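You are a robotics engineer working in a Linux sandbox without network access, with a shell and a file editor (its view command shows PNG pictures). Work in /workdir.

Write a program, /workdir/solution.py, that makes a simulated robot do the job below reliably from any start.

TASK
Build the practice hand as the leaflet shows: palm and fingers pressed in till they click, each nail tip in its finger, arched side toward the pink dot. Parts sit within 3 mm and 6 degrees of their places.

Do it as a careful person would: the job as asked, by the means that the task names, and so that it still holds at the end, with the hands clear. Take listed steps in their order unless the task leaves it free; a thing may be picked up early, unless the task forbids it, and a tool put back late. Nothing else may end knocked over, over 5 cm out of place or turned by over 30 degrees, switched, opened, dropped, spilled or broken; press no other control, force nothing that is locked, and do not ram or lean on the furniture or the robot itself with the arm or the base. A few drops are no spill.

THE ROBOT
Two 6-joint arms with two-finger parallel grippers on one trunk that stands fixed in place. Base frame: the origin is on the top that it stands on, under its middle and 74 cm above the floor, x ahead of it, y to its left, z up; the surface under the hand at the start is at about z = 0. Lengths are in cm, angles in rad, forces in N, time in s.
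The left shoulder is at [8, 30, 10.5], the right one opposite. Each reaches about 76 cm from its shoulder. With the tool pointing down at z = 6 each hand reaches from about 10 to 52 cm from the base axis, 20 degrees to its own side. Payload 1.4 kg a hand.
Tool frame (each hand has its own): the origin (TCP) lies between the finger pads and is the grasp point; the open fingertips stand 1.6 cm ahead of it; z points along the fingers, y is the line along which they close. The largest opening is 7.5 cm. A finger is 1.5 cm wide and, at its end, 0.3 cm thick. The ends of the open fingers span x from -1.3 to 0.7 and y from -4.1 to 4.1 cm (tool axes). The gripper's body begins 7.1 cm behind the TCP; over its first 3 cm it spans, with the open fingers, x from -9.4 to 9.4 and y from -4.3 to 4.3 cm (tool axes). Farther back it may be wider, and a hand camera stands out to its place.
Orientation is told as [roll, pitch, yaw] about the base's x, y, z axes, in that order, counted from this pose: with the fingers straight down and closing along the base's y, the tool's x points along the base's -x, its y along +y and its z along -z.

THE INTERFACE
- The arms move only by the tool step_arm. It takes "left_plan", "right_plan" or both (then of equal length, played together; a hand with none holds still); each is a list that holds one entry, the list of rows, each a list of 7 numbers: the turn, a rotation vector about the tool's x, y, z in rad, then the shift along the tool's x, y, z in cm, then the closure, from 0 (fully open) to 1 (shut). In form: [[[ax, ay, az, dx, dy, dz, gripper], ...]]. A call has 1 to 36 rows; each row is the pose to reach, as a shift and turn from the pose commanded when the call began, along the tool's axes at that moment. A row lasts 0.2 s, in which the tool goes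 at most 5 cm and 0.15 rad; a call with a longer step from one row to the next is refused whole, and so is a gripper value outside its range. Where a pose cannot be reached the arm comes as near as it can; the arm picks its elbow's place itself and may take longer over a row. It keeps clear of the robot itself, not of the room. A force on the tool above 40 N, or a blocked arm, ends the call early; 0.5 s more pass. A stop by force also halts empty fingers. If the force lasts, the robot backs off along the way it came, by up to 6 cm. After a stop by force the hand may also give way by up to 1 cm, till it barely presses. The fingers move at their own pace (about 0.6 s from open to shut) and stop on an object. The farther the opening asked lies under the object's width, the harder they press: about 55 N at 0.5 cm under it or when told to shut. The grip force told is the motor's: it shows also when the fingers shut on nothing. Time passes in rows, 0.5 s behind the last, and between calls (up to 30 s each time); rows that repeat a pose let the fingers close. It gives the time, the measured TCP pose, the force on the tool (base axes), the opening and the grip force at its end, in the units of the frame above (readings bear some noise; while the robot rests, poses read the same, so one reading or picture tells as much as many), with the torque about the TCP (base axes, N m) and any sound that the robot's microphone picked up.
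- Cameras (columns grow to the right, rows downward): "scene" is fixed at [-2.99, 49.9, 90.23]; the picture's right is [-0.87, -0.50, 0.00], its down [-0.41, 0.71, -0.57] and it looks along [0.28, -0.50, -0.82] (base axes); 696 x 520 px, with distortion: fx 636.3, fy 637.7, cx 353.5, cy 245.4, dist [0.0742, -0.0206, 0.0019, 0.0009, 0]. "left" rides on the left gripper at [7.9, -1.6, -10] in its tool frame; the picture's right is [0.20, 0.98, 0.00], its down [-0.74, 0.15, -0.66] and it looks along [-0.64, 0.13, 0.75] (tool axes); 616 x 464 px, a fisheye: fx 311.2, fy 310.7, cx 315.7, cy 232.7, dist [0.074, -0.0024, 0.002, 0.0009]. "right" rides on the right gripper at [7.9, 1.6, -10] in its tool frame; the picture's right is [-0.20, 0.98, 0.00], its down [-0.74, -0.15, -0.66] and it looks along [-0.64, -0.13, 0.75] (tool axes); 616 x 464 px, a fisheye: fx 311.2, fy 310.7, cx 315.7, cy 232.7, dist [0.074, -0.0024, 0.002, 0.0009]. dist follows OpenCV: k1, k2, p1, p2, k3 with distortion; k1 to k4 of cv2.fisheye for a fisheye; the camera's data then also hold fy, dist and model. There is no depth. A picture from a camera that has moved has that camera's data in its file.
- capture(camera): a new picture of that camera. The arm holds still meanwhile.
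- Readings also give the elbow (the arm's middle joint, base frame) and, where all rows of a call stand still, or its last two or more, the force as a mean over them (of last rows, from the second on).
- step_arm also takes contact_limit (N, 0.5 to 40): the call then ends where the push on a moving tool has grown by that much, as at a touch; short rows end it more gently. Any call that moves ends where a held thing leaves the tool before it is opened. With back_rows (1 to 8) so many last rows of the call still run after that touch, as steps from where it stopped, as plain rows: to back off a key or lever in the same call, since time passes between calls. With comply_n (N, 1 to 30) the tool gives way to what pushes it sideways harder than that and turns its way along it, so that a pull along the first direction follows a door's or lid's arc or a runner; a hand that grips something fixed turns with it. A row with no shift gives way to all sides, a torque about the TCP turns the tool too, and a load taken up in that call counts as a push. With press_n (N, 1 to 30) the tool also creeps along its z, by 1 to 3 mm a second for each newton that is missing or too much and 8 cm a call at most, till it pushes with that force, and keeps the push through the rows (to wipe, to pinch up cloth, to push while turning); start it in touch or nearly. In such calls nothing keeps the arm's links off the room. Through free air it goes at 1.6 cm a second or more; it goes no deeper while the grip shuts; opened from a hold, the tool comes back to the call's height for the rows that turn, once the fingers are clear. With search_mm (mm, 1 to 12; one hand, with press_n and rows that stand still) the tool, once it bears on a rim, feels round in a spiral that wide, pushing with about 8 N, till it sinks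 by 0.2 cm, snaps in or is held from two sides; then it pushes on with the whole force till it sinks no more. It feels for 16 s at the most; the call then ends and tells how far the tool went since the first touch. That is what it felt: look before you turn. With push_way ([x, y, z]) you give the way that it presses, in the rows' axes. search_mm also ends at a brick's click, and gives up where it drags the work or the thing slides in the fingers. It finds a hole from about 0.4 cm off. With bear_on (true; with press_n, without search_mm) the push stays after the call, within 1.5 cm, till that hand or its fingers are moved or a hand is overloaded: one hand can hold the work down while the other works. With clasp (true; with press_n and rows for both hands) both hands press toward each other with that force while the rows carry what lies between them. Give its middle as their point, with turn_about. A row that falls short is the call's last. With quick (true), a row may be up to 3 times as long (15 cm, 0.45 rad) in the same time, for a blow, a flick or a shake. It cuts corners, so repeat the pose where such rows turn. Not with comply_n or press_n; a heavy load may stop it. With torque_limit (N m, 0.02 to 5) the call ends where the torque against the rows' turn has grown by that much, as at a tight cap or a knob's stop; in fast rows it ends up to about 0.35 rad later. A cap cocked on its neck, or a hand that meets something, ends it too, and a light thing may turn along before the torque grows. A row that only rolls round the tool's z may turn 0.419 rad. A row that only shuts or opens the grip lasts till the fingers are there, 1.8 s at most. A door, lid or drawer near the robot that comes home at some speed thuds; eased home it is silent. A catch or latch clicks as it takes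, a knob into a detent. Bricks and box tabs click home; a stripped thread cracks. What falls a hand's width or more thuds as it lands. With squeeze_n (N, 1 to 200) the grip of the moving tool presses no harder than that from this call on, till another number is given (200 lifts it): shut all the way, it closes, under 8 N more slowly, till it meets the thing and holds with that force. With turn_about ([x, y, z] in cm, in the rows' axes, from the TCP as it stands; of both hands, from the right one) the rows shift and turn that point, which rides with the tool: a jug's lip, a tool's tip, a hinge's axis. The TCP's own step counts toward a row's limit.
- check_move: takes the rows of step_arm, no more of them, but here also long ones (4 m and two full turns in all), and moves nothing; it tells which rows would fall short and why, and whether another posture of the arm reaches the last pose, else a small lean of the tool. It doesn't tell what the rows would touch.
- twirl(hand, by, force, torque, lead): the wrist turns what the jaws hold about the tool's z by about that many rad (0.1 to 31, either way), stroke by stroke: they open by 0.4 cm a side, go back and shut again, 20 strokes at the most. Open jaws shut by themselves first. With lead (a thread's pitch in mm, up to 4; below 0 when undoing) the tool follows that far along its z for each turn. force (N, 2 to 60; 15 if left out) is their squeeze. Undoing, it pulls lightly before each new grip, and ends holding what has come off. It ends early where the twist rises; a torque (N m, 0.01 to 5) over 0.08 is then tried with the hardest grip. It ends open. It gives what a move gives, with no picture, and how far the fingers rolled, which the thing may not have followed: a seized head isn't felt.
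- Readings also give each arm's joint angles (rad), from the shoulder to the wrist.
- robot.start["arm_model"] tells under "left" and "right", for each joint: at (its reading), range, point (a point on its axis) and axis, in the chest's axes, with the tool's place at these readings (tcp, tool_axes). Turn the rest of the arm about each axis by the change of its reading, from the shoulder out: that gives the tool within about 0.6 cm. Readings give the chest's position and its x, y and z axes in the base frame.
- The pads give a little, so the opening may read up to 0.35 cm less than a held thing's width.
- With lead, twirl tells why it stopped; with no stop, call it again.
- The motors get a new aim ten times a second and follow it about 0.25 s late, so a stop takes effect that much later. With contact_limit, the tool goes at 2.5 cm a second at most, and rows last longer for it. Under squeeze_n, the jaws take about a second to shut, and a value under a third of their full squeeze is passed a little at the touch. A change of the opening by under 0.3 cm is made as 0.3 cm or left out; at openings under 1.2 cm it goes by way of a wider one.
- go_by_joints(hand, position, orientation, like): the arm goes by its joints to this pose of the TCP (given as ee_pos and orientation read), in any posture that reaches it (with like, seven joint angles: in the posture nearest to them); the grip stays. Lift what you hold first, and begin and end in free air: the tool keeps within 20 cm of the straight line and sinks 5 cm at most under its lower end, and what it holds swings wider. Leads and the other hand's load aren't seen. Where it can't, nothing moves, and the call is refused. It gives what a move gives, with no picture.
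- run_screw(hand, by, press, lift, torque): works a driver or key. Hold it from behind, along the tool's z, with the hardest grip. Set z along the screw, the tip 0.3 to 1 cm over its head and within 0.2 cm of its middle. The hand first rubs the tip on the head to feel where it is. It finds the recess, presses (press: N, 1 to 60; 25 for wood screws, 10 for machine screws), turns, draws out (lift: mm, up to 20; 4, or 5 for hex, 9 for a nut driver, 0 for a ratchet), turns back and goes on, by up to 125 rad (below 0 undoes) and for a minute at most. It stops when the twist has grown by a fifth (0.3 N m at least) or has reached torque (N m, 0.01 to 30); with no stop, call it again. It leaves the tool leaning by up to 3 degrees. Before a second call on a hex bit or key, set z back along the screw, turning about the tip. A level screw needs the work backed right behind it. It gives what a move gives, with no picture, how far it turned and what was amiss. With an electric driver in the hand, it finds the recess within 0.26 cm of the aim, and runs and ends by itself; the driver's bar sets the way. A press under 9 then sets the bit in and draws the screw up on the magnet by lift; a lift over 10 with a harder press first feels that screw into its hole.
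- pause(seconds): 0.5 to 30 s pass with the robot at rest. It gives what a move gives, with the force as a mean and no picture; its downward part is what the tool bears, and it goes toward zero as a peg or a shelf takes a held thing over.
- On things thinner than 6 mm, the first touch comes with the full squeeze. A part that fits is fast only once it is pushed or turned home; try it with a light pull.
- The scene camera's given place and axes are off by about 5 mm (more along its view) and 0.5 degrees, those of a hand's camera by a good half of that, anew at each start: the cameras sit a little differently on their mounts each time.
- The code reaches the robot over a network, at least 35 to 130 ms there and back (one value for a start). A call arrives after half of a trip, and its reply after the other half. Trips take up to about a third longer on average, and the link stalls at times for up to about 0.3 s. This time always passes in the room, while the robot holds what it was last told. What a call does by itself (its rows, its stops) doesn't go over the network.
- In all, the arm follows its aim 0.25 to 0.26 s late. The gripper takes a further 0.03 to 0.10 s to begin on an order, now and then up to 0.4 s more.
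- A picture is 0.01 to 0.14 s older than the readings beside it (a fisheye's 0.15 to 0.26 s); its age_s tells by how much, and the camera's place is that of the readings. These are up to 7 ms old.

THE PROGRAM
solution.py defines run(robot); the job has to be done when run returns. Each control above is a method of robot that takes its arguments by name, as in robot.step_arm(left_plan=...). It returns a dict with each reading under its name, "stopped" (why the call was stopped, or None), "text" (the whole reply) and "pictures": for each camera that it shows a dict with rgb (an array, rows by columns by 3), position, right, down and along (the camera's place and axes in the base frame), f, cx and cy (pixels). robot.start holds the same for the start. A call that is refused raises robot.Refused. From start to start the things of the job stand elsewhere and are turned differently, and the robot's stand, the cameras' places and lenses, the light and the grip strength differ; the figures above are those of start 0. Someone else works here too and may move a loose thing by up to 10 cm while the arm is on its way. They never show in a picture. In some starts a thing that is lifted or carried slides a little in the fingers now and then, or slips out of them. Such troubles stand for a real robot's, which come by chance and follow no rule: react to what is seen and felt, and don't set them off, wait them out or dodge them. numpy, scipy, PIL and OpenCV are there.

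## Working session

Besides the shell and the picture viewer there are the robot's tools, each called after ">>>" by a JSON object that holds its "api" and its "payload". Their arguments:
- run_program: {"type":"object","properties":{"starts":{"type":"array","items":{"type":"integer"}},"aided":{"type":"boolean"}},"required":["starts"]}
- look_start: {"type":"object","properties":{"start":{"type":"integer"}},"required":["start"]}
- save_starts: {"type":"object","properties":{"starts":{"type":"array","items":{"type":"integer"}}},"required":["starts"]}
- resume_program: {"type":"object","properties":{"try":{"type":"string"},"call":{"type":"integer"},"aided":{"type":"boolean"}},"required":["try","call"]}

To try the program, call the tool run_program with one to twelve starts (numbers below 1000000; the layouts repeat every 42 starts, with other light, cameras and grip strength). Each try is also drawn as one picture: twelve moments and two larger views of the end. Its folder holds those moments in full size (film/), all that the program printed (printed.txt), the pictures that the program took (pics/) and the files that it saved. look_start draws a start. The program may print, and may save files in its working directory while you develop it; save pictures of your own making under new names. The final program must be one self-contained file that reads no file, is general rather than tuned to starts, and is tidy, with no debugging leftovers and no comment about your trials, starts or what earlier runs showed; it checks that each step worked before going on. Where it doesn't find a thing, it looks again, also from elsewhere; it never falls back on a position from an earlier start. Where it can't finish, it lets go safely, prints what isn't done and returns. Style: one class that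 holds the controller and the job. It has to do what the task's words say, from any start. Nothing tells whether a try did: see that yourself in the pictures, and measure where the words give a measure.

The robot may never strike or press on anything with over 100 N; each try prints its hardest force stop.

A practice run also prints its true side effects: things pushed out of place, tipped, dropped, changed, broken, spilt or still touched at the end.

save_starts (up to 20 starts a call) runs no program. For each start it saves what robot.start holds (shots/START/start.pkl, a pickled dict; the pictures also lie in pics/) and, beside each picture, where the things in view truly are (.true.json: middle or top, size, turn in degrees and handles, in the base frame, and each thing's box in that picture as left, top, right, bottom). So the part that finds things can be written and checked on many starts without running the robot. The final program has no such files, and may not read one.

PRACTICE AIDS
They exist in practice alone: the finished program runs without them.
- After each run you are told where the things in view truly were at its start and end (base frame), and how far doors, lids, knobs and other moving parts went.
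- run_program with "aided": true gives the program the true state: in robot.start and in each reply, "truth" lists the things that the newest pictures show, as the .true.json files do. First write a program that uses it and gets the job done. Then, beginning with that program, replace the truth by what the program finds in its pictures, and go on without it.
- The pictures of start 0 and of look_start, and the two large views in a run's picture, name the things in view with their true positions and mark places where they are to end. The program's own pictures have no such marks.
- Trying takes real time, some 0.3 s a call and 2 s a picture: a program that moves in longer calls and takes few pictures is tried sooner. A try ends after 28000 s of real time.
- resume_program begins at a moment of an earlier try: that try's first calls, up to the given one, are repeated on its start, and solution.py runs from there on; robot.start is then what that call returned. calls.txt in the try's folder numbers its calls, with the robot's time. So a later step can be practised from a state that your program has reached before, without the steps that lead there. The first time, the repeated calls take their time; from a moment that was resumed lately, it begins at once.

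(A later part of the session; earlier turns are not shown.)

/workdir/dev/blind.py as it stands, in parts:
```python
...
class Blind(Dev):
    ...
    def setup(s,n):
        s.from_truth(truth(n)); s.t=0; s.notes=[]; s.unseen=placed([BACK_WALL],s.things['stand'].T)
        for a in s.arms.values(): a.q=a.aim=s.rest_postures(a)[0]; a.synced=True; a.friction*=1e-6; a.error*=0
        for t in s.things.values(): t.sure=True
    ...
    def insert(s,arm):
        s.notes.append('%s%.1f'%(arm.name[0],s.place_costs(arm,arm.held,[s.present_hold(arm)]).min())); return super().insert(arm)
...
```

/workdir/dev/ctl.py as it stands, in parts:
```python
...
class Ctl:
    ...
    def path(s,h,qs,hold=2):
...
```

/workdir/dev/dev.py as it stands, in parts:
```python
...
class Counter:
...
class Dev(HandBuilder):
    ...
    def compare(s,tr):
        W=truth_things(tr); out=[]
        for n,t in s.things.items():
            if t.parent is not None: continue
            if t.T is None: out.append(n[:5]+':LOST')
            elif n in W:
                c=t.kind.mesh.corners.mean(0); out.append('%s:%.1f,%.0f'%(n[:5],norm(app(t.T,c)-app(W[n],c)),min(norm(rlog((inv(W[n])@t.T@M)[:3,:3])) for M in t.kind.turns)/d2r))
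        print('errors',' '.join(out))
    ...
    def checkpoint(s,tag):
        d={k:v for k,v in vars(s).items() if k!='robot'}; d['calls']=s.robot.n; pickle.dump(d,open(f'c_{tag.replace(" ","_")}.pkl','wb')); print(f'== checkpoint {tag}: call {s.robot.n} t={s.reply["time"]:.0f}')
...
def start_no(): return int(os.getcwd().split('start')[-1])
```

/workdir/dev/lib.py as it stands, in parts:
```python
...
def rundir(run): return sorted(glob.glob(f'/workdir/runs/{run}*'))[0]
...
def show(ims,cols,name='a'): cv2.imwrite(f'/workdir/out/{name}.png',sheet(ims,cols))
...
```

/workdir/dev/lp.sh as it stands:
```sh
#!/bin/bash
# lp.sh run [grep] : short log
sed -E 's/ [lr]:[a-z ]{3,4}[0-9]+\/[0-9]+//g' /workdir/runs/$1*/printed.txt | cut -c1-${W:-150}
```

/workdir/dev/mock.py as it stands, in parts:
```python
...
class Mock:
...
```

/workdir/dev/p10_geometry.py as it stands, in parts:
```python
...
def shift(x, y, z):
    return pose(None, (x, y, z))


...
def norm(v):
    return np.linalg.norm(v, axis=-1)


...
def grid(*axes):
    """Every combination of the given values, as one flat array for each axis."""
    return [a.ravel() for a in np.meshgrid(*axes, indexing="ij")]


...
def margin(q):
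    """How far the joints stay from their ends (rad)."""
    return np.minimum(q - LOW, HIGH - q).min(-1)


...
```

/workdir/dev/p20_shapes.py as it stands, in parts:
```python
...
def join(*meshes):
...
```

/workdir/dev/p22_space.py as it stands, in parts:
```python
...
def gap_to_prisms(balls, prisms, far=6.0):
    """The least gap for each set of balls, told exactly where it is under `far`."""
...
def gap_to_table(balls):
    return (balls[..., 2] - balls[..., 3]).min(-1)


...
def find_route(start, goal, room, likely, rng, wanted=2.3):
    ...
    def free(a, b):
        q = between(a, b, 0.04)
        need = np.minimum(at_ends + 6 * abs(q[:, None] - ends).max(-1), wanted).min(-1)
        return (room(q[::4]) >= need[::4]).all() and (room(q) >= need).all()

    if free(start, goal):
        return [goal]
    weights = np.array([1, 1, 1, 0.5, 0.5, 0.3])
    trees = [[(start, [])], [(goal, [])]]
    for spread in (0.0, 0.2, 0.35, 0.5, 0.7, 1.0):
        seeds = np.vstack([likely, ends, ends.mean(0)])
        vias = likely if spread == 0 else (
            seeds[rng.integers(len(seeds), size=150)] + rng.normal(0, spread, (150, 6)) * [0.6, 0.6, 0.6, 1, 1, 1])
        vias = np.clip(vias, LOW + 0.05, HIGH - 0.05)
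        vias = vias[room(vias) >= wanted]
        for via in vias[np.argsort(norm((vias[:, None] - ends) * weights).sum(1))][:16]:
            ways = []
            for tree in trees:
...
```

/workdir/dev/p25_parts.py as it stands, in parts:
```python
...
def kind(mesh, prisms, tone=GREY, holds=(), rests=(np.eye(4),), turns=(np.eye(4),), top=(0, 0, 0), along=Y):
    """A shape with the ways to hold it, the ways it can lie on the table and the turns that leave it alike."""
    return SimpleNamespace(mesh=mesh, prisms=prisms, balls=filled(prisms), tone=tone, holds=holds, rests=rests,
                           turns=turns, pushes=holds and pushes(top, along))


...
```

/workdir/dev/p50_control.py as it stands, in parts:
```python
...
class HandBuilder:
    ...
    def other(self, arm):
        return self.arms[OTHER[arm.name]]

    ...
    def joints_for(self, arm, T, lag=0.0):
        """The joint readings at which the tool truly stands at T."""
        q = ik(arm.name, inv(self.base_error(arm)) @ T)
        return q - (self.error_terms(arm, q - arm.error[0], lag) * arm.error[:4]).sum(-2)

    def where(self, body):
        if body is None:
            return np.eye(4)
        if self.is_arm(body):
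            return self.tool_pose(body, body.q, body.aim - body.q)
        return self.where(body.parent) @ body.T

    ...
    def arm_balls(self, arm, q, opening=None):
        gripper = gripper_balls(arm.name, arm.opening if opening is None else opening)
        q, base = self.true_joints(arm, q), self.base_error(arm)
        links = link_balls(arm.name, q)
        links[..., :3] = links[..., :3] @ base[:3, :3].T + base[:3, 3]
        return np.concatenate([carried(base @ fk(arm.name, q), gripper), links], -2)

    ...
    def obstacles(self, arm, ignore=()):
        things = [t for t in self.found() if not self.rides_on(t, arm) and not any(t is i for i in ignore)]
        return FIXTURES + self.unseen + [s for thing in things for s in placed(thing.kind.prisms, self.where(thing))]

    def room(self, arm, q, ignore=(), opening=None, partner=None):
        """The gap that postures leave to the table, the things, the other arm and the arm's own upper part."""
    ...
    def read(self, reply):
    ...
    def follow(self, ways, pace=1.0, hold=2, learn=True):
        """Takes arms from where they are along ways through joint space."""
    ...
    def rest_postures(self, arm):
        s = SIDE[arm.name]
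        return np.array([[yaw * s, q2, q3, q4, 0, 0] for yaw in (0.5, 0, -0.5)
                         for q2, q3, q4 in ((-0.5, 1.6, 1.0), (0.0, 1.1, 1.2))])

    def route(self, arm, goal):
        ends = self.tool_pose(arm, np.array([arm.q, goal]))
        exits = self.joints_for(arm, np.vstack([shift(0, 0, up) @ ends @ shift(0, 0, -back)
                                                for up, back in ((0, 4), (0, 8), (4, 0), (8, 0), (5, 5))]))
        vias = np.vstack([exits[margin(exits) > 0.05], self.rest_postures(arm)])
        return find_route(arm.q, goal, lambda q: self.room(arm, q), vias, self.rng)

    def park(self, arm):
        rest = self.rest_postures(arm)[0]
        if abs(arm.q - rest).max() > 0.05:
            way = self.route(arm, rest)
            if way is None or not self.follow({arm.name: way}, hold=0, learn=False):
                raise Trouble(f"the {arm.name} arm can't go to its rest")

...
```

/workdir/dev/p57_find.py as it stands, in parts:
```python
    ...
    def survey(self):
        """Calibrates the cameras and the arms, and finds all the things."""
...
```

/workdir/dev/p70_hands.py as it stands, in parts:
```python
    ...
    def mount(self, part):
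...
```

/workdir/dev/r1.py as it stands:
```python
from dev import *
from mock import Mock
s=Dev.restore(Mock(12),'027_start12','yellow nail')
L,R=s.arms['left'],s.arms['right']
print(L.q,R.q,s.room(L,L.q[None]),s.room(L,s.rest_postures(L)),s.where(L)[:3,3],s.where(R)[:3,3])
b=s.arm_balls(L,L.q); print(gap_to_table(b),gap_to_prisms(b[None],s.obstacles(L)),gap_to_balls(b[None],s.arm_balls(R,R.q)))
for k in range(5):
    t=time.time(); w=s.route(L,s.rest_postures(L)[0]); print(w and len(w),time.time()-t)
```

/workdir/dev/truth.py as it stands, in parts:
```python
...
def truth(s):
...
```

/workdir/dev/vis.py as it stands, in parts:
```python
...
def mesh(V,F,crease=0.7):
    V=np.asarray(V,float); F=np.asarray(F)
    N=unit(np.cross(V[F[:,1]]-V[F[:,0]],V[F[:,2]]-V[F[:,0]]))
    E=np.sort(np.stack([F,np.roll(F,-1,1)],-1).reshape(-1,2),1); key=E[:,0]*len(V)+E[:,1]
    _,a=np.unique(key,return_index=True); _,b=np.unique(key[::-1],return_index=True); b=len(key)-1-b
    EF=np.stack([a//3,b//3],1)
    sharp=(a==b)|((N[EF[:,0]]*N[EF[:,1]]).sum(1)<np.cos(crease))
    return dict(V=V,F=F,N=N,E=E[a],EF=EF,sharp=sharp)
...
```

```bash
cd /workdir/dev; python - <<'E'
def sub(f,a,b,n=1):
    s=open(f).read(); assert s.count(a)>=1,(f,a); open(f,'w').write(s.replace(a,b) if n==0 else s.replace(a,b,n))
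s=open('p22_space.py').read(); a=s.index('    for spread in (0.0, 0.2')
s=s[:a]+'''    for attempt, spread in enumerate((0.0, 0.2, 0.35, 0.5, 0.7) + (0.15, 0.3, 0.5) * 4):
        seeds = np.array([q for q, _ in min(trees, key=len)]) if attempt > 4 else np.vstack([likely, ends, ends.mean(0)])
        vias = likely if spread == 0 else (
            seeds[rng.integers(len(seeds), size=150)] + rng.normal(0, spread, (150, 6)) * [0.6, 0.6, 0.6, 1, 1, 1])
        vias = np.clip(vias, LOW + 0.05, HIGH - 0.05)
        vias = vias[room(vias) >= wanted]
        for via in (vias if attempt > 4 else vias[np.argsort(norm((vias[:, None] - ends) * weights).sum(1))])[:16]:
            ways = []
            for tree in trees:
                near = sorted(tree[1:], key=lambda knot: norm((knot[0] - via) * weights))[:2]
                way = next((path + [via] for q, path in tree[:1] + near if free(q, via)), None)
                if way:
                    tree.append((via, way))
                    ways.append(way)
            if len(ways) == 2:
                return ways[0] + ways[1][-2::-1] + [goal]
    return None
'''
open('p22_space.py','w').write(s)
sub('p50_control.py','''            way = self.route(arm, rest)
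            if way is None or''','''            way, other = self.route(arm, rest), self.other(arm)
            if way is None and other.held is None:
                clear = self.route(other, self.rest_postures(other)[0])
                way = clear and self.follow({other.name: clear}) and self.route(arm, rest)
            if not way or''')
E
python r1.py | tail -5
cat > /workdir/solution.py <<'E'
import sys; sys.path.insert(0,'/workdir/dev')
from dev import *
def run(robot):
    s=Dev(Counter(robot)); s.survey(); s.compare(truth(start_no()%42)); s.checkpoint('survey')
    for n in ('purple nail','yellow nail','teal nail'):
        s.things[n].kind.holds=[h for h in s.things[n].kind.holds if h.cost>=0.9]
        s.mount(s.things[n]); s.checkpoint(n)
E
(python blind.py $(seq 0 2 41) > /tmp/b0.txt 2>&1 &) ; sleep 1; echo started
```

```text
3 1.807551383972168
2 0.433058500289917
3 1.096221923828125
3 0.7405977249145508
3 1.2996211051940918
started
```

>>> {"api": "run_program", "payload": {"starts": [27,16], "aided": true}}

```text
start 27: the program crashed; ended at 349 s after 196 calls; force stops 0; side effects: none; picture: runs/028_start27/film.png
truly, at the start (base frame, cm): wrist cuff middle [37.2, 24.9, 0.5], turned 23.0 degrees; wrist piece middle [17.1, 27.8, 1.5], turned 66.0 degrees; yellow nail tip middle [23.0, -8.4, 2.2], turned -83.0 degrees; purple nail tip middle [24.7, -21.9, 2.2], turned -83.0 degrees; teal nail tip middle [23.5, -11.8, 2.2], turned -83.0 degrees; blue nail tip middle [24.3, -18.5, 2.2], turned -83.0 degrees; red nail tip middle [23.9, -15.2, 2.2], turned -83.0 degrees; palm middle [15.6, 10.0, 1.7], turned -34.0 degrees; long finger middle [39.2, -25.8, 5.3], turned -94.0 degrees; medium finger middle [40.0, -13.2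, 4.8], turned -94.0 degrees; medium finger middle [39.4, -21.6, 4.8], turned -94.0 degrees; short finger middle [30.9, -17.5, 0.9], turned -147.0 degrees; thumb middle [35.0, -2.9, 0.9], turned -103.0 degrees; finger rack middle [39.7, -17.4, 0.9], turned -94.0 degrees; practice hand leaflet middle [62.6, -23.4, 13.3], turned -85.0 degrees; hand stand middle [31.0, 10.0, 3.8], turned -90.0 degrees
truly, at the end (base frame, cm): wrist cuff middle [37.2, 24.9, 0.5], turned 23.0 degrees; wrist piece middle [17.1, 27.8, 1.5], turned 66.0 degrees; yellow nail tip middle [38.9, -25.7, 9.5], turned -94.0 degrees; purple nail tip middle [39.7, -13.2, 8.4], turned -93.0 degrees; teal nail tip middle [35.4, -16.2, 0.2], turned -104.0 degrees; blue nail tip middle [24.3, -18.6, 2.2], turned -83.0 degrees; red nail tip middle [23.8, -15.2, 2.2], turned -83.0 degrees; palm middle [15.6, 10.0, 1.7], turned -34.0 degrees; long finger middle [39.2, -25.8, 5.3], turned -94.0 degrees; medium finger middle [40.0, -13.2, 4.8], turned -93.0 degrees; medium finger middle [39.5, -21.6, 4.8], turned -94.0 degrees; short finger middle [31.0, -17.4, 0.9], turned -147.0 degrees; thumb middle [35.0, -2.9, 0.9], turned -103.0 degrees; tip rack middle [23.8, -15.2, 0.7], turned -83.0 degrees; finger rack middle [39.7, -17.4, 0.9], turned -94.0 degrees; hand stand middle [31.0, 10.0, 3.8], turned -90.0 degrees
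 q0.69 try0 strain 0 r:teal75/65
      look 30 teal n q0.66 try0 strain 10 r:fing86/364 r:inde75/131 r:midd71/138 r:ring74/144 r:yell83/46 r:teal72/67 r:purp81/43
      look 31 teal n q0.57 try5 strain 32 r:fing86/363 r:inde76/146 r:midd71/158 r:ring71/114 r:yell83/52 r:teal62/74 r:purp80/49
   peck 0 miss ( -0.5  -0.2  -0.0|-0.1 -0.2  0.2) off (  2.6  -3.4  -1.3|-1.3 -4.5 -7.1)
      look 32 teal n q0.60 try5 strain 6 r:fing86/363 r:inde76/147 r:midd72/175 r:ring66/141 r:yell83/57 r:teal66/55 r:purp81/49
   peck 1 miss (  0.6   0.5  -2.2|-0.3  0.0 -0.2) off (  0.7  -2.6  -7.9| 1.5  0.6 -0.7)
      look 33 teal n q0.57 try5 strain 21 r:fing85/360 r:inde75/149 r:midd71/174 r:ring51/162 r:yell81/58 r:teal64/54 r:purp80/51
   peck 2 miss ( -0.3   0.7  -2.8|-0.1  0.1 -0.2) off ( -0.1   0.5  -8.7| 1.1  0.2 -0.9)
      look 34 teal n q0.56 try5 strain 20 r:fing86/362 r:inde74/150 r:midd71/178 r:ring44/158 r:yell80/59 r:teal63/48 r:purp79/52
   down (  1.1  -0.4  -3.5| 1.0 -0.2  0.7)
      look 35 teal n q0.13 try5 strain 6 r:fing86/361 r:inde74/116 r:midd71/138 r:ring74/124 r:yell81/44 r:teal15/38 r:purp79/39
teal nail: the teal nail didn't stay in its place
      search 36 
      search 37 
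      search 38 
      search 39 teal +1.6/61,1.6/61
      search 40 teal +1.9/67,1.9/67
      look 41 teal n q0.67 try0 strain 0 r:teal72/84
teal nail: no way to take the teal nail
teal nail: no way to take the teal nail
teal nail: no way to take the teal nail
teal nail: no way to take the teal nail
teal nail: no way to take the teal nail
teal nail: no way to take the teal nail
teal nail: no way to take the teal nail
teal nail: no way to take the teal nail
teal nail: no way to take the teal nail
teal nail: no way to take the teal nail
teal nail: no way to take the teal nail
teal nail: no way to take the teal nail
teal nail: no way to take the teal nail
teal nail: no way to take the teal nail
teal nail: no way to take the teal nail
teal nail: no way to take the teal nail
Traceback (most recent call last):
  File "solution.py", line 7, in run
    s.mount(s.things[n]); s.checkpoint(n)
    ~~~~~~~^^^^^^^^^^^^^
  File "all", line 1965, in mount
    raise Trouble(f"the {part.name} couldn't be put in its place")
lib.Trouble: the teal nail couldn't be put in its place

start 16: the program crashed; ended at 1094 s after 533 calls; force stops 0; side effects: none; picture: runs/028_start16/film.png
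truly, at the start (base frame, cm): wrist cuff middle [22.7, 21.3, 0.5], turned 14.0 degrees; wrist piece middle [33.2, 34.9, 1.5], turned -65.0 degrees; yellow nail tip middle [21.1, 8.5, 2.2], turned -76.0 degrees; purple nail tip middle [24.5, -4.6, 2.2], turned -76.0 degrees; teal nail tip middle [22.0, 5.2, 2.2], turned -76.0 degrees; blue nail tip middle [23.7, -1.3, 2.2], turned -76.0 degrees; red nail tip middle [22.8, 1.9, 2.2], turned -76.0 degrees; palm middle [44.9, 29.9, 1.7], turned -78.0 degrees; long finger middle [45.6, -12.4, 5.3], turned -69.0 degrees; medium finger middle [41.1, -0.6, 4.8], turned -69.0 degrees; medium finger middle [44.1, -8.5, 4.8], turned -69.0 degrees; short finger middle [45.9, -24.5, 0.9], turned 118.0 degrees; thumb middle [24.4, -16.0, 0.9], turned 97.0 degrees; hand stand middle [36.0, 15.0, 3.8], turned -90.0 degrees; finger rack middle [42.6, -4.5, 0.9], turned -69.0 degrees; tip rack middle [22.8, 1.9, 0.7], turned -76.0 degrees
truly, at the end (base frame, cm): wrist cuff middle [22.7, 21.3, 0.5], turned 14.0 degrees; wrist piece middle [33.2, 34.9, 1.5], turned -65.0 degrees; yellow nail tip middle [45.3, -12.4, 9.5], turned -69.0 degrees; purple nail tip middle [40.9, -0.7, 8.4], turned -69.0 degrees; teal nail tip middle [41.9, -7.1, 2.0], turned 8.0 degrees; blue nail tip middle [23.7, -1.4, 2.2], turned -76.0 degrees; red nail tip middle [22.8, 1.9, 2.2], turned -76.0 degrees; palm middle [44.9, 29.9, 1.7], turned -78.0 degrees; long finger middle [45.6, -12.4, 5.3], turned -69.0 degrees; medium finger middle [41.2, -0.6, 4.8], turned -69.0 degrees; medium finger middle [44.1, -8.4, 4.8], turned -69.0 degrees; short finger middle [45.9, -24.5, 0.9], turned 118.0 degrees; hand stand middle [36.0, 15.0, 3.8], turned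 -90.0 degrees; tip rack middle [22.8, 1.9, 0.7], turned -76.0 degrees
 the held thing left the tool; the commanded pose is now the measured one {'stopped in row 7 (right hand)': 'the held thing left the tool; the commanded pose is now the measured one'}
teal nail: the teal nail slipped out of the right hand
      search 40 
      search 41 
      search 42 
      search 43 
      search 44 
      search 45 
      search 46 
      search 47 
      search 48 
      search 49 
      search 50 
      search 51 
      search 52 
      search 53 
      search 54 
      search 55 
      search 56 
      search 57 
      search 58 
      search 59 
      search 60 
      search 61 
      search 62 
teal nail: the teal nail wasn't found
      search 63 
      search 64 
      search 65 
      search 66 
      search 67 
      search 68 
      search 69 
      search 70 
      search 71 
      search 72 
      search 73 
      search 74 
      search 75 
      search 76 
      search 77 
      search 78 
      search 79 
      search 80 
      search 81 
      search 82 
      search 83 
      search 84 
      search 85 
teal nail: the teal nail wasn't found
      search 86 
      search 87 
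      search 88 
      search 89 
      search 90 
      search 91 
      search 92 
      search 93 
      search 94 
      search 95 
      search 96 
      search 97 
      search 98 
      search 99 
      search 100 
      search 101 
      search 102 
      search 103 
      search 104 
      search 105 
      search 106 
      search 107 
      search 108 
teal nail: the teal nail wasn't found
      search 109 
      search 110 
      search 111 
      search 112 
      search 113 
      search 114 
      search 115 
      search 116 
      search 117 
      search 118 
      search 119 
      search 120 
      search 121 
      search 122 
      search 123 
      search 124 
      search 125 
      search 126 
      search 127 
      search 128 
      search 129 
      search 130 
      search 131 
teal nail: the teal nail wasn't found
Traceback (most recent call last):
  File "solution.py", line 7, in run
    s.mount(s.things[n]); s.checkpoint(n)
    ~~~~~~~^^^^^^^^^^^^^
  File "all", line 1965, in mount
    raise Trouble(f"the {part.name} couldn't be put in its place")
lib.Trouble: the teal nail couldn't be put in its place
```

```bash
cd /workdir/dev; ./lp.sh 028_start27 | grep -v -E 'close_in|search|cal ' | sed -n 2,48p; echo; ./lp.sh 028_start16 | grep -v -E 'close_in|search|cal ' | sed -n 3,62p
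```

```text
errors stand:0.4,0 leafl:0.5,0 finge:0.4,0 tip r:0.2,179 cuff:0.5,1 wrist:0.8,1 palm:0.6,0 thumb:0.4,1 short:0.4,162
== checkpoint survey: call 61 t=131
      look 9 tip ra q0.79 try0 strain 25
      look 10 purple q0.28 try5 strain 5
      look 12 tip ra q0.82 try1 strain 35
      look 13 purple q0.65 try0 strain 12
pick purple nail right 1.5 tool z [ 0.     0.174 -0.985] y [-1.  0.  0.]
      look 14 tip ra q0.84 try0 strain 12
   grasp width 0.96 1.0
      look 15 purple q0.72 try0 strain 2
      look 16 purple q0.75 try0 strain 10
      look 17 purple q0.78 try0 strain 14
   peck 0 miss ( -0.2  -0.3  -1.8|-0.1 -0.4  0.1) off ( -0.3  -0.1   1.7| 0.4 -0.3  0.1)
      look 18 purple q0.76 try0 strain 16
   peck 1 miss (  0.5   1.6   0.0|-0.2  0.1  0.0) off (  0.1   1.3  -6.7|-0.2  0.0 -0.3)
      look 19 purple q0.75 try0 strain 7
   down (  0.3   0.5  -0.0| 0.1  0.1  0.1)
      look 20 purple q0.78 try0 strain 4
   released (  0.1   0.3  -0.0|-0.9  0.5  0.5) []
== checkpoint purple nail: call 101 t=196
pick yellow nail right 1.4 tool z [ 0.     0.342 -0.94 ] y [-1.  0.  0.]
      look 21 tip ra q0.84 try0 strain 19
   grasp width 0.9 1.0
      look 22 yellow q0.74 try0 strain 2
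      look 23 yellow q0.75 try0 strain 14
      look 24 yellow q0.75 try0 strain 14
   peck 0 miss ( -0.6  -0.8  -2.6|-0.4 -0.2  0.4) off ( -0.6  -0.7   1.0| 0.2 -0.3  0.5)
      look 25 yellow q0.75 try0 strain 8
   peck 1 miss (  0.1   1.0   1.0| 0.1  0.2 -0.1) off (  0.1   0.9  -5.5| 0.3  0.1  0.2)
      look 26 yellow q0.60 try5 strain 37
   down ( -0.1   4.3   0.3| 0.3 -0.2 -0.1)
      look 27 yellow q0.76 try0 strain 9
   released ( -0.0   0.2  -0.0|-1.8  0.0  0.4) []
== checkpoint yellow nail: call 138 t=248
pick teal nail right 1.4 tool z [ 0.     0.342 -0.94 ] y [-1.  0.  0.]
      look 28 tip ra q0.84 try0 strain 4
   grasp width 0.96 1.0
      look 29 teal n q0.69 try0 strain 0
      look 30 teal n q0.66 try0 strain 10
      look 31 teal n q0.57 try5 strain 32
   peck 0 miss ( -0.5  -0.2  -0.0|-0.1 -0.2  0.2) off (  2.6  -3.4  -1.3|-1.3 -4.5 -7.1)
      look 32 teal n q0.60 try5 strain 6
   peck 1 miss (  0.6   0.5  -2.2|-0.3  0.0 -0.2) off (  0.7  -2.6  -7.9| 1.5  0.6 -0.7)
      look 33 teal n q0.57 try5 strain 21
   peck 2 miss ( -0.3   0.7  -2.8|-0.1  0.1 -0.2) off ( -0.1   0.5  -8.7| 1.1  0.2 -0.9)
      look 34 teal n q0.56 try5 strain 20
   down (  1.1  -0.4  -3.5| 1.0 -0.2  0.7)

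== checkpoint survey: call 70 t=154
      look 12 tip ra q0.83 try0 strain 4
      look 13 purple q0.69 try0 strain 1
pick purple nail right 1.5 tool z [ 0.     0.5   -0.866] y [-1.  0.  0.]
      look 14 tip ra q0.84 try0 strain 4
   grasp width 0.9 1.0
      look 15 purple q0.75 try0 strain 1
      look 16 purple q0.76 try0 strain 3
      look 17 purple q0.75 try0 strain 3
   peck 0 miss (  1.0  -0.0  -2.3|-0.3  0.1 -0.1) off (  0.2   0.1   1.5| 0.3  0.2 -0.3)
      look 18 purple q0.71 try0 strain 4
   peck 1 miss (  0.5   0.3  -1.0|-0.3 -0.1  0.1) off (  0.4   0.0  -7.5|-0.1 -0.0 -0.3)
      look 19 purple q0.72 try0 strain 15
   down (  0.4   0.4   0.5| 0.6  0.2 -0.2)
      look 20 purple q0.74 try0 strain 2
   released ( -0.0  -0.0   0.3| 0.2  0.8 -0.6) []
== checkpoint purple nail: call 109 t=207
pick yellow nail right 1.5 tool z [ 0.     0.5   -0.866] y [-1.  0.  0.]
      look 21 tip ra q0.83 try0 strain 5
   grasp width 0.94 1.0
      look 22 yellow q0.75 try0 strain 1
      look 23 yellow q0.74 try0 strain 16
      look 24 yellow q0.72 try0 strain 10
   peck 0 miss (  0.2  -1.3  -1.4|-0.3 -0.1  0.4) off ( -0.3  -1.3   1.8|-0.2 -0.3  0.5)
      look 25 yellow q0.69 try0 strain 10
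   peck 1 miss ( -0.8   1.0  -0.4|-0.2 -0.0 -0.2) off ( -0.6   0.6  -7.0|-0.1  0.2 -0.5)
      look 26 yellow q0.68 try1 strain 32
   down ( -0.4   1.4   0.3| 0.4  0.0 -0.3)
      look 27 yellow q0.74 try0 strain 10
   released ( -0.4   0.1  -0.1|-1.1  0.0  0.2) []
== checkpoint yellow nail: call 146 t=258
pick teal nail right 1.5 tool z [ 0.     0.342 -0.94 ] y [-1.  0.  0.]
      look 28 tip ra q0.84 try0 strain 1
   grasp width 0.97 1.0
      look 29 teal n q0.67 try0 strain 0
      look 30 teal n q0.69 try0 strain 11
      look 31 teal n q0.66 try0 strain 27
   peck 0 miss ( -0.0  -0.1  -2.0|-0.1 -0.2 -0.1) off (  0.2   0.6   1.2| 0.1 -0.5  1.3)
      look 32 teal n q0.70 try1 strain 17
   peck 1 miss ( -0.3   2.7   6.2| 0.9  0.2  0.2) off (  0.2   0.5  -0.8|-4.7 -0.2  2.8)
      look 33 teal n q0.68 try0 strain 15
   peck 2 miss ( -0.3   0.1   5.7| 0.7  0.4  0.1) off ( -0.2  -0.8  -0.5|-1.3  0.2 -0.2)
      look 34 teal n q0.68 try1 strain 29
   peck 3 miss ( -0.2   0.7   5.5| 0.8  0.2  0.3) off (  0.1  -3.1  -0.4|-7.9 -0.3 -0.7)
      look 35 teal n q0.67 try1 strain 22
   peck 4 miss (  0.5   0.7   5.9| 0.7  0.0  0.2) off (  0.3  -2.4  -0.2|-4.8 -0.0  0.8)
      look 36 teal n q0.66 try1 strain 23
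   peck 5 miss ( -0.2   0.6   5.6| 0.8 -0.1 -0.0) off (  0.5  -2.4  -0.5|-4.4 -0.8 -0.3)
      look 37 teal n q0.61 try5 strain 9
   peck 6 miss ( -0.5  -0.1   5.3| 0.7  0.2  0.1) off ( -0.1  -0.9  -0.9| 0.8 -1.6 -0.4)
      look 38 teal n q0.58 try5 strain 14
   peck 7 miss (  1.0  -1.3   3.9| 0.4  0.1  0.1) off (  1.1  -1.9  -2.7| 0.7  0.1 -0.1)
      look 39 teal n q0.58 try5 strain 25
   peck 8 miss (  0.1  -1.0   2.9| 0.2  0.0 -0.1) off (  0.7  -0.7  -3.8| 0.5 -1.0  2.1)
      ! 204 step_arm stopped in row 7 (right hand): the held thing left the tool; the commanded pose is now the measured one {'stopped in row 7 (right
teal nail: the teal nail slipped out of the right hand
teal nail: the teal nail wasn't found
teal nail: the teal nail wasn't found
teal nail: the teal nail wasn't found
teal nail: the teal nail wasn't found
```

```bash
cd /workdir/dev; python - <<'E'
from lib import *
ims=[cv2.resize(cv2.imread(rundir(r)+f'/l{n:03d}.jpg')[:,:400],None,fx=.65,fy=.65,interpolation=cv2.INTER_AREA) for r,ns in (('028_start27',(26,30,31,32,33,34)),('028_start16',(31,32,33,34,37,39))) for n in ns]
show(ims,6)
E
grep -E 'look (26|31|32|34) ' ../runs/028_start{16,27}/printed.txt | cut -c20-220; cat /tmp/b0.txt | cut -c1-330
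```

```text
/printed.txt:      look 26 yellow q0.68 try1 strain 32 r:fing86/321 r:inde71/146 r:midd66/182 r:ring75/190 r:yell81/34 r:purp82/47 l:fing84/252 l:inde75/244 l:midd76/106 l:ring74/175 l:yell66/24 l:purp
/printed.txt:      look 31 teal n q0.66 try0 strain 27 r:fing85/314 r:inde69/139 r:midd72/155 r:ring74/142 r:yell81/49 r:teal70/61 r:purp79/47 l:fing85/268 l:inde72/133 l:midd70/133 l:ring73/133 l:yell
/printed.txt:      look 32 teal n q0.70 try1 strain 17 r:fing85/321 r:inde71/147 r:midd72/158 r:ring70/156 r:yell80/50 r:teal77/61 r:purp78/49 l:fing86/268 l:inde70/132 l:midd69/134 l:ring70/144 l:yell
/printed.txt:      look 34 teal n q0.68 try1 strain 29 r:fing85/306 r:inde70/150 r:midd70/166 r:ring71/140 r:yell82/53 r:teal71/67 r:purp77/52 l:fing85/268 l:inde70/131 l:midd69/133 l:ring76/118 l:yell
/printed.txt:      look 26 yellow q0.60 try5 strain 37 r:fing83/284 r:inde74/133 r:midd61/189 r:ring75/191 l:fing85/138 l:midd65/158 l:ring74/147
/printed.txt:      look 31 teal n q0.57 try5 strain 32 r:fing86/363 r:inde76/146 r:midd71/158 r:ring71/114 r:yell83/52 r:teal62/74 r:purp80/49
/printed.txt:      look 32 teal n q0.60 try5 strain 6 r:fing86/363 r:inde76/147 r:midd72/175 r:ring66/141 r:yell83/57 r:teal66/55 r:purp81/49
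/printed.txt:      look 34 teal n q0.56 try5 strain 20 r:fing86/362 r:inde74/150 r:midd71/178 r:ring44/158 r:yell80/59 r:teal63/48 r:purp79/52
0 cu:l0.5,noeye wr:l0.3,noeye pa:H,r0.5 in:l0.4 mi:r0.7 ri:r0.7 th:H,l0.5 sh:H,r0.6 re:l0.5 pu:l0.8 ye:r1.0 te:r0.9 bl:l1.0 1074/25
2 cu:l0.5,noeye wr:l0.3,noeye pa:H,H,H,l0.4,noeye in:r0.4 mi:r0.5 ri:r0.6 th:H,l0.7 sh:<no way to take the sho>,<no way to take the sho>,<no way to take the sho>,FAIL re:l0.7 pu:l0.9 ye:l0.8 te:l0.8 bl:l0.7 1044/34
4 cu:l0.5,noeye wr:l0.3,noeye pa:H,H,l1.7,noeye in:l0.4 mi:r0.7 ri:r0.6 th:H,l1.0 sh:H,l0.6 re:l0.9 pu:L,<no way to set the purp>,L,<no way to set the purp>,L,<no way to set the purp>,FAIL ye:r0.9 te:r0.9 bl:r0.8 1028/23
6 cu:l0.5,noeye wr:l0.3,noeye pa:<no way to take the pal>,<no way to take the pal>,<no way to take the pal>,FAIL in:l0.4 mi:r0.7 ri:r0.6 th:<no way to take the thu>,<no way to take the thu>,<no way to take the thu>,FAIL sh:<no way to take the sho>,<no way to take the sho>,<no way to take the sho>,FAIL re:l0.8 pu:l1.2 ye:r0.9 te:
8 cu:l0.6,noeye wr:r0.3,noeye pa:H,r0.4 in:r0.4 mi:r0.9 ri:r1.1 th:L,H,l0.4 sh:H,l1.0 re:l0.7 pu:l0.9 ye:l0.9 te:l0.8 bl:l0.9 1087/30
10 cu:r0.5,noeye wr:l0.4,noeye pa:H,r0.5 in:r0.4 mi:r1.0 ri:r1.1 th:L,H,l0.4 sh:H,r0.6 re:l1.0 pu:r0.9 ye:r0.8 te:r1.4 bl:r1.2 1079/17
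12 cu:l0.5,noeye wr:l0.3,noeye pa:H,r1.0 in:r0.6 mi:r0.7 ri:r0.6 th:H,l0.7 sh:H,l0.6 re:l0.8 pu:l1.2 ye:r0.9 te:r0.9 bl:l0.8 1022/18
14 cu:l0.5,noeye wr:l0.3,noeye pa:<no way to take the pal>,<no way to take the pal>,<no way to take the pal>,FAIL in:l0.4 mi:r0.6 ri:r0.6 th:H,l0.7 sh:H,l0.5 re:l1.4 pu:L,<no way to set the purp>,L,<no way to set the purp>,L,<no way to set the purp>,FAIL ye:r0.8 te:r0.7 bl:l0.8 878/21
16 cu:l0.5,noeye wr:l0.3,noeye pa:H,<no free way for the ri>,H,r1.0,noeye in:l0.4 mi:l0.9 ri:r0.8 th:H,l0.7 sh:H,l0.7 re:l0.4 pu:r1.6,LIMIT-0.15,LIMIT-0.12 ye:l0.8 te:r1.1 bl:r0.9 1036/18
18 cu:l0.6,noeye wr:l0.4,noeye pa:H,H,l1.7 in:r0.4 mi:L,<no way to set the midd>,L,<no way to set the midd>,L,<no way to set the midd>,FAIL ri:r0.9 th:H,l0.7 sh:H,r0.6 re:l0.7 pu:L,<no way to set the purp>,L,<no way to set the purp>,L,<no way to set the purp>,FAIL ye:r1.0 te:l0.9 bl:l0.9 987/19
20 cu:l0.6,noeye wr:l0.3,noeye pa:H,l0.3 in:r0.4 mi:r0.5 ri:r0.5 th:H,l0.9,noeye sh:H,l0.5 re:r0.6 pu:L,<no way to set the purp>,L,<no way to set the purp>,L,<no way to set the purp>,FAIL ye:r0.8 te:r0.7 bl:r1.0 989/24
22 cu:r0.5,noeye wr:r0.6 pa:H,r1.0 in:r0.4 mi:r0.8 ri:r0.6 th:H,l0.4 sh:H,l0.5 re:l0.7 pu:l0.8 ye:r1.0 te:l1.2 bl:l0.7 1051/22
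24 cu:l0.6,noeye wr:l0.4 pa:H,r0.6 in:r0.4 mi:r1.0 ri:r0.6 th:L,H,l0.4 sh:H,l1.1 re:l0.8 pu:L,<no way to set the purp>,L,<no way to set the purp>,L,<no way to set the purp>,FAIL ye:l0.9 te:l0.8 bl:l1.0 1035/14
26 cu:l0.5,noeye wr:l0.3,noeye pa:H,r0.4 in:r0.6 mi:r0.7 ri:r0.6 th:H,l1.0 sh:H,l0.6 re:l0.8 pu:l1.2 ye:r0.9 te:l0.9 bl:l0.8 1045/16
28 cu:r0.6,noeye wr:l0.4,noeye pa:<no way to take the pal>,<no way to take the pal>,<no way to take the pal>,FAIL in:r0.4 mi:L,<no way to set the midd>,L,<no way to set the midd>,L,<no way to set the midd>,FAIL ri:r0.9 th:H,l0.7 sh:H,l1.0,LIMIT-0.12,LIMIT-0.08 re:l0.7 pu:l0.9 ye:r1.0 te:r1.3 bl:l0.9 893/19
30 cu:l0.5,noeye wr:l0.3,noeye pa:H,r0.4 in:r0.4 mi:r0.6 ri:r0.6 th:H,l0.4 sh:H,l0.7 re:l0.7 pu:r0.9 ye:r0.9 te:r0.9 bl:l0.8 1019/13
32 cu:r0.5,noeye wr:? pa:H,r0.6 in:r0.4 mi:r0.5 ri:r0.6 th:H,l0.5 sh:H,l0.6 re:l0.7 pu:L,<no way to set the purp>,L,<no way to set the purp>,L,<no way to set the purp>,FAIL ye:l0.8 te:l0.8 bl:l0.9 930/21
34 cu:l0.5,noeye wr:l0.3,noeye pa:<no way to take the pal>,<no way to take the pal>,<no way to take the pal>,FAIL in:l0.4 mi:l0.9 ri:r0.8 th:L,H,r2.1 sh:H,l0.7 re:l0.5,noeye pu:r1.6,LIMIT-0.06,LIMIT-0.02 ye:l0.8 te:r1.1 bl:r0.9 972/14
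36 cu:l0.5,noeye wr:r0.4,noeye pa:H,r0.4 in:r0.4 mi:r0.6 ri:r0.6 th:<no way to take the thu>,<no way to take the thu>,<no way to take the thu>,FAIL sh:H,r0.6 re:l0.7 pu:l1.0 ye:r0.8 te:l0.8 bl:l0.7 960/32
38 cu:r0.4,noeye wr:H,H,H,H,H,H,H,H,H,H,H,H,H,H,H,H,H,FAIL pa:<no way to take the pal>,<no way to take the pal>,<no way to take the pal>,FAIL in:r0.4 mi:r0.5 ri:r0.5 th:<no way to take the thu>,<no way to take the thu>,<no way to take the thu>,FAIL sh:H,l0.5 re:l0.6 pu:l0.8 ye:l0.8 te:l0.7 bl:l0.7 1389/28
40 cu:r0.5,noeye wr:l0.4,noeye pa:H,r0.4 in:r0.4 mi:r0.8 ri:r0.6 th:H,l0.4 sh:H,l1.0,LIMIT-0.17,LIMIT-0.12 re:l0.7 pu:l0.9 ye:r1.0 te:l0.9 bl:l0.9 1058/21
```

View /workdir/out/a.png

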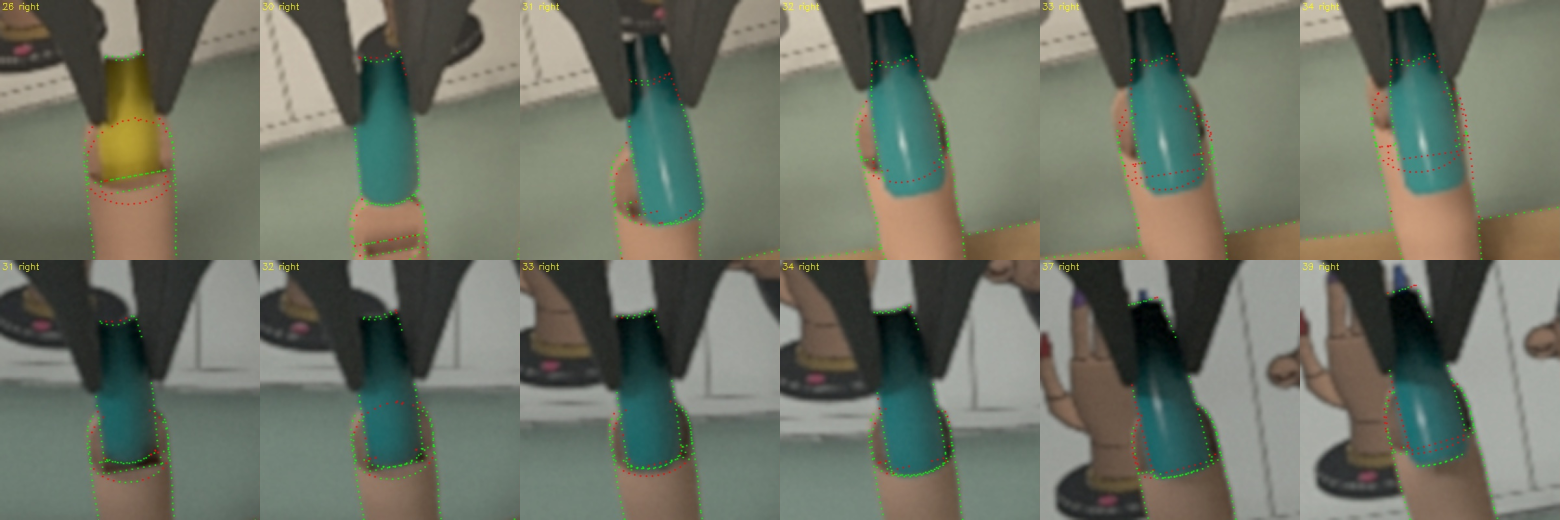

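```bash
cd /workdir/dev; cat > why.py <<'E'
from blind import *
def plot(s,part,n):
    im=np.full((400,520,3),255,np.uint8); px=lambda p:np.rint(np.c_[260-p[:,1]*4.6,380-p[:,0]*4.6]).astype(np.int32)
    for S in s.obstacles(s.arms['left']):
        c=app(S.T,np.stack(grid(*[[-h,h] for h in S.half]),-1)); cv2.polylines(im,[cv2.convexHull(px(c))],True,(120,120,120))
    cv2.fillConvexPoly(im,cv2.convexHull(px(app(s.where(part),part.kind.mesh.corners))),(0,0,255))
    if part.name=='palm': cv2.circle(im,px(app(s.where(part),[[-5,0,4.9]]))[0].tolist(),4,(255,0,0),-1)
    cv2.putText(im,f'{n} {part.name}',(5,15),0,.5,(0,0,0)); return im
ims=[]
for a in sys.argv[1:]:
    n,name=a.split(':'); n=int(n); s=Blind(Mock(n)); s.setup(n)
    for m,p in SEATS.items():
        if m.startswith(name): break
        s.put(s.things[m],s.things[p.base],p.T,IN_SEAT)
    part=s.things[m]; H=part.kind.holds; out=[]
    for arm in s.arms.values():
        t=s.where(part)@np.array([h.T for h in H]); t=np.stack([t@shift(0,0,-4),t@shift(0,0,-1.5),t,shift(0,0,2.5)@t],1); q=s.joints_for(arm,t); sl=margin(q).min(1); best=[]
        for k in range(len(H)):
            b=s.arm_balls(arm,q[k],H[k].opening); b[:,JAW_BALLS:,3]+=.7; b=np.delete(b,np.s_[-14:-10],-2)
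            if gap_to_table(b).min()<0: continue
            O=s.obstacles(arm,[part]); g=[gap_to_prisms(b,[o]).min() for o in O]; r=s.room(arm,q[k],[part],H[k].opening,NOBODY).min()
            best.append((min(sl[k]*10,r),'sl%.2f J%d room%.1f ob%.1f@%s'%(sl[k],np.minimum(q[k]-LOW,HIGH-q[k]).min(0).argmin()+1,r,min(g),O[np.argmin(g)].T[:2,3].round(0))))
        out.append(arm.name[0]+' '+' | '.join(x[1] for x in sorted(best)[::-1][:2]))
    print(a,s.where(part)[:2,3].round(0),'\n   '.join(out)); ims.append(plot(s,part,n))
show(ims,3)
E
python why.py 1:palm 5:palm 6:palm 14:palm 28:palm 34:palm 38:palm 2:short 36:thumb
```

```text
1:palm [22. -1.] l sl0.04 J6 room-0.2 ob-0.2@[0. 0.] | sl0.11 J6 room-2.3 ob-2.3@[0. 0.]
   r sl0.54 J4 room-0.2 ob-0.2@[0. 0.] | sl0.53 J4 room-2.3 ob-2.3@[0. 0.]
5:palm [14. 12.] l sl0.38 J4 room-1.2 ob-1.2@[0. 0.] | sl0.29 J4 room-2.6 ob-2.6@[0. 0.]
   r sl-0.28 J6 room-2.6 ob-2.6@[0. 0.] | sl-0.36 J6 room-1.2 ob-1.2@[0. 0.]
6:palm [45. 29.] l sl-0.31 J3 room0.6 ob6.0@[0. 0.]
   r 
14:palm [40. 11.] l sl-0.05 J4 room0.6 ob4.7@[54. -8.] | sl-0.33 J4 room0.5 ob4.0@[ 36. -16.]
   r sl1.04 J5 room-0.3 ob-0.3@[ 39. -13.] | sl0.93 J5 room-0.7 ob-0.7@[ 36. -16.]
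28:palm [50. -4.] l 
   r 
34:palm [28. 34.] l sl0.28 J3 room-2.5 ob1.6@[ 6. 30.] | sl-0.04 J6 room-2.5 ob5.8@[ 6. 30.]
   r 
38:palm [37. 35.] l sl0.28 J3 room-2.0 ob4.9@[ 6. 30.] | sl-0.89 J6 room-3.4 ob5.5@[ 6. 30.]
   r 
2:short [49.  3.] l sl0.42 J4 room-1.0 ob-1.0@[31.  0.] | sl1.10 J5 room-2.5 ob-2.5@[31.  0.]
   r sl-0.17 J6 room-0.1 ob-0.1@[31.  0.] | sl-0.23 J6 room0.5 ob2.9@[31.  0.]
36:thumb [ 35. -31.] l 
   r sl0.21 J4 room-0.1 ob-0.1@[ 36. -18.] | sl0.37 J4 room-0.1 ob-0.1@[ 36. -18.]
```

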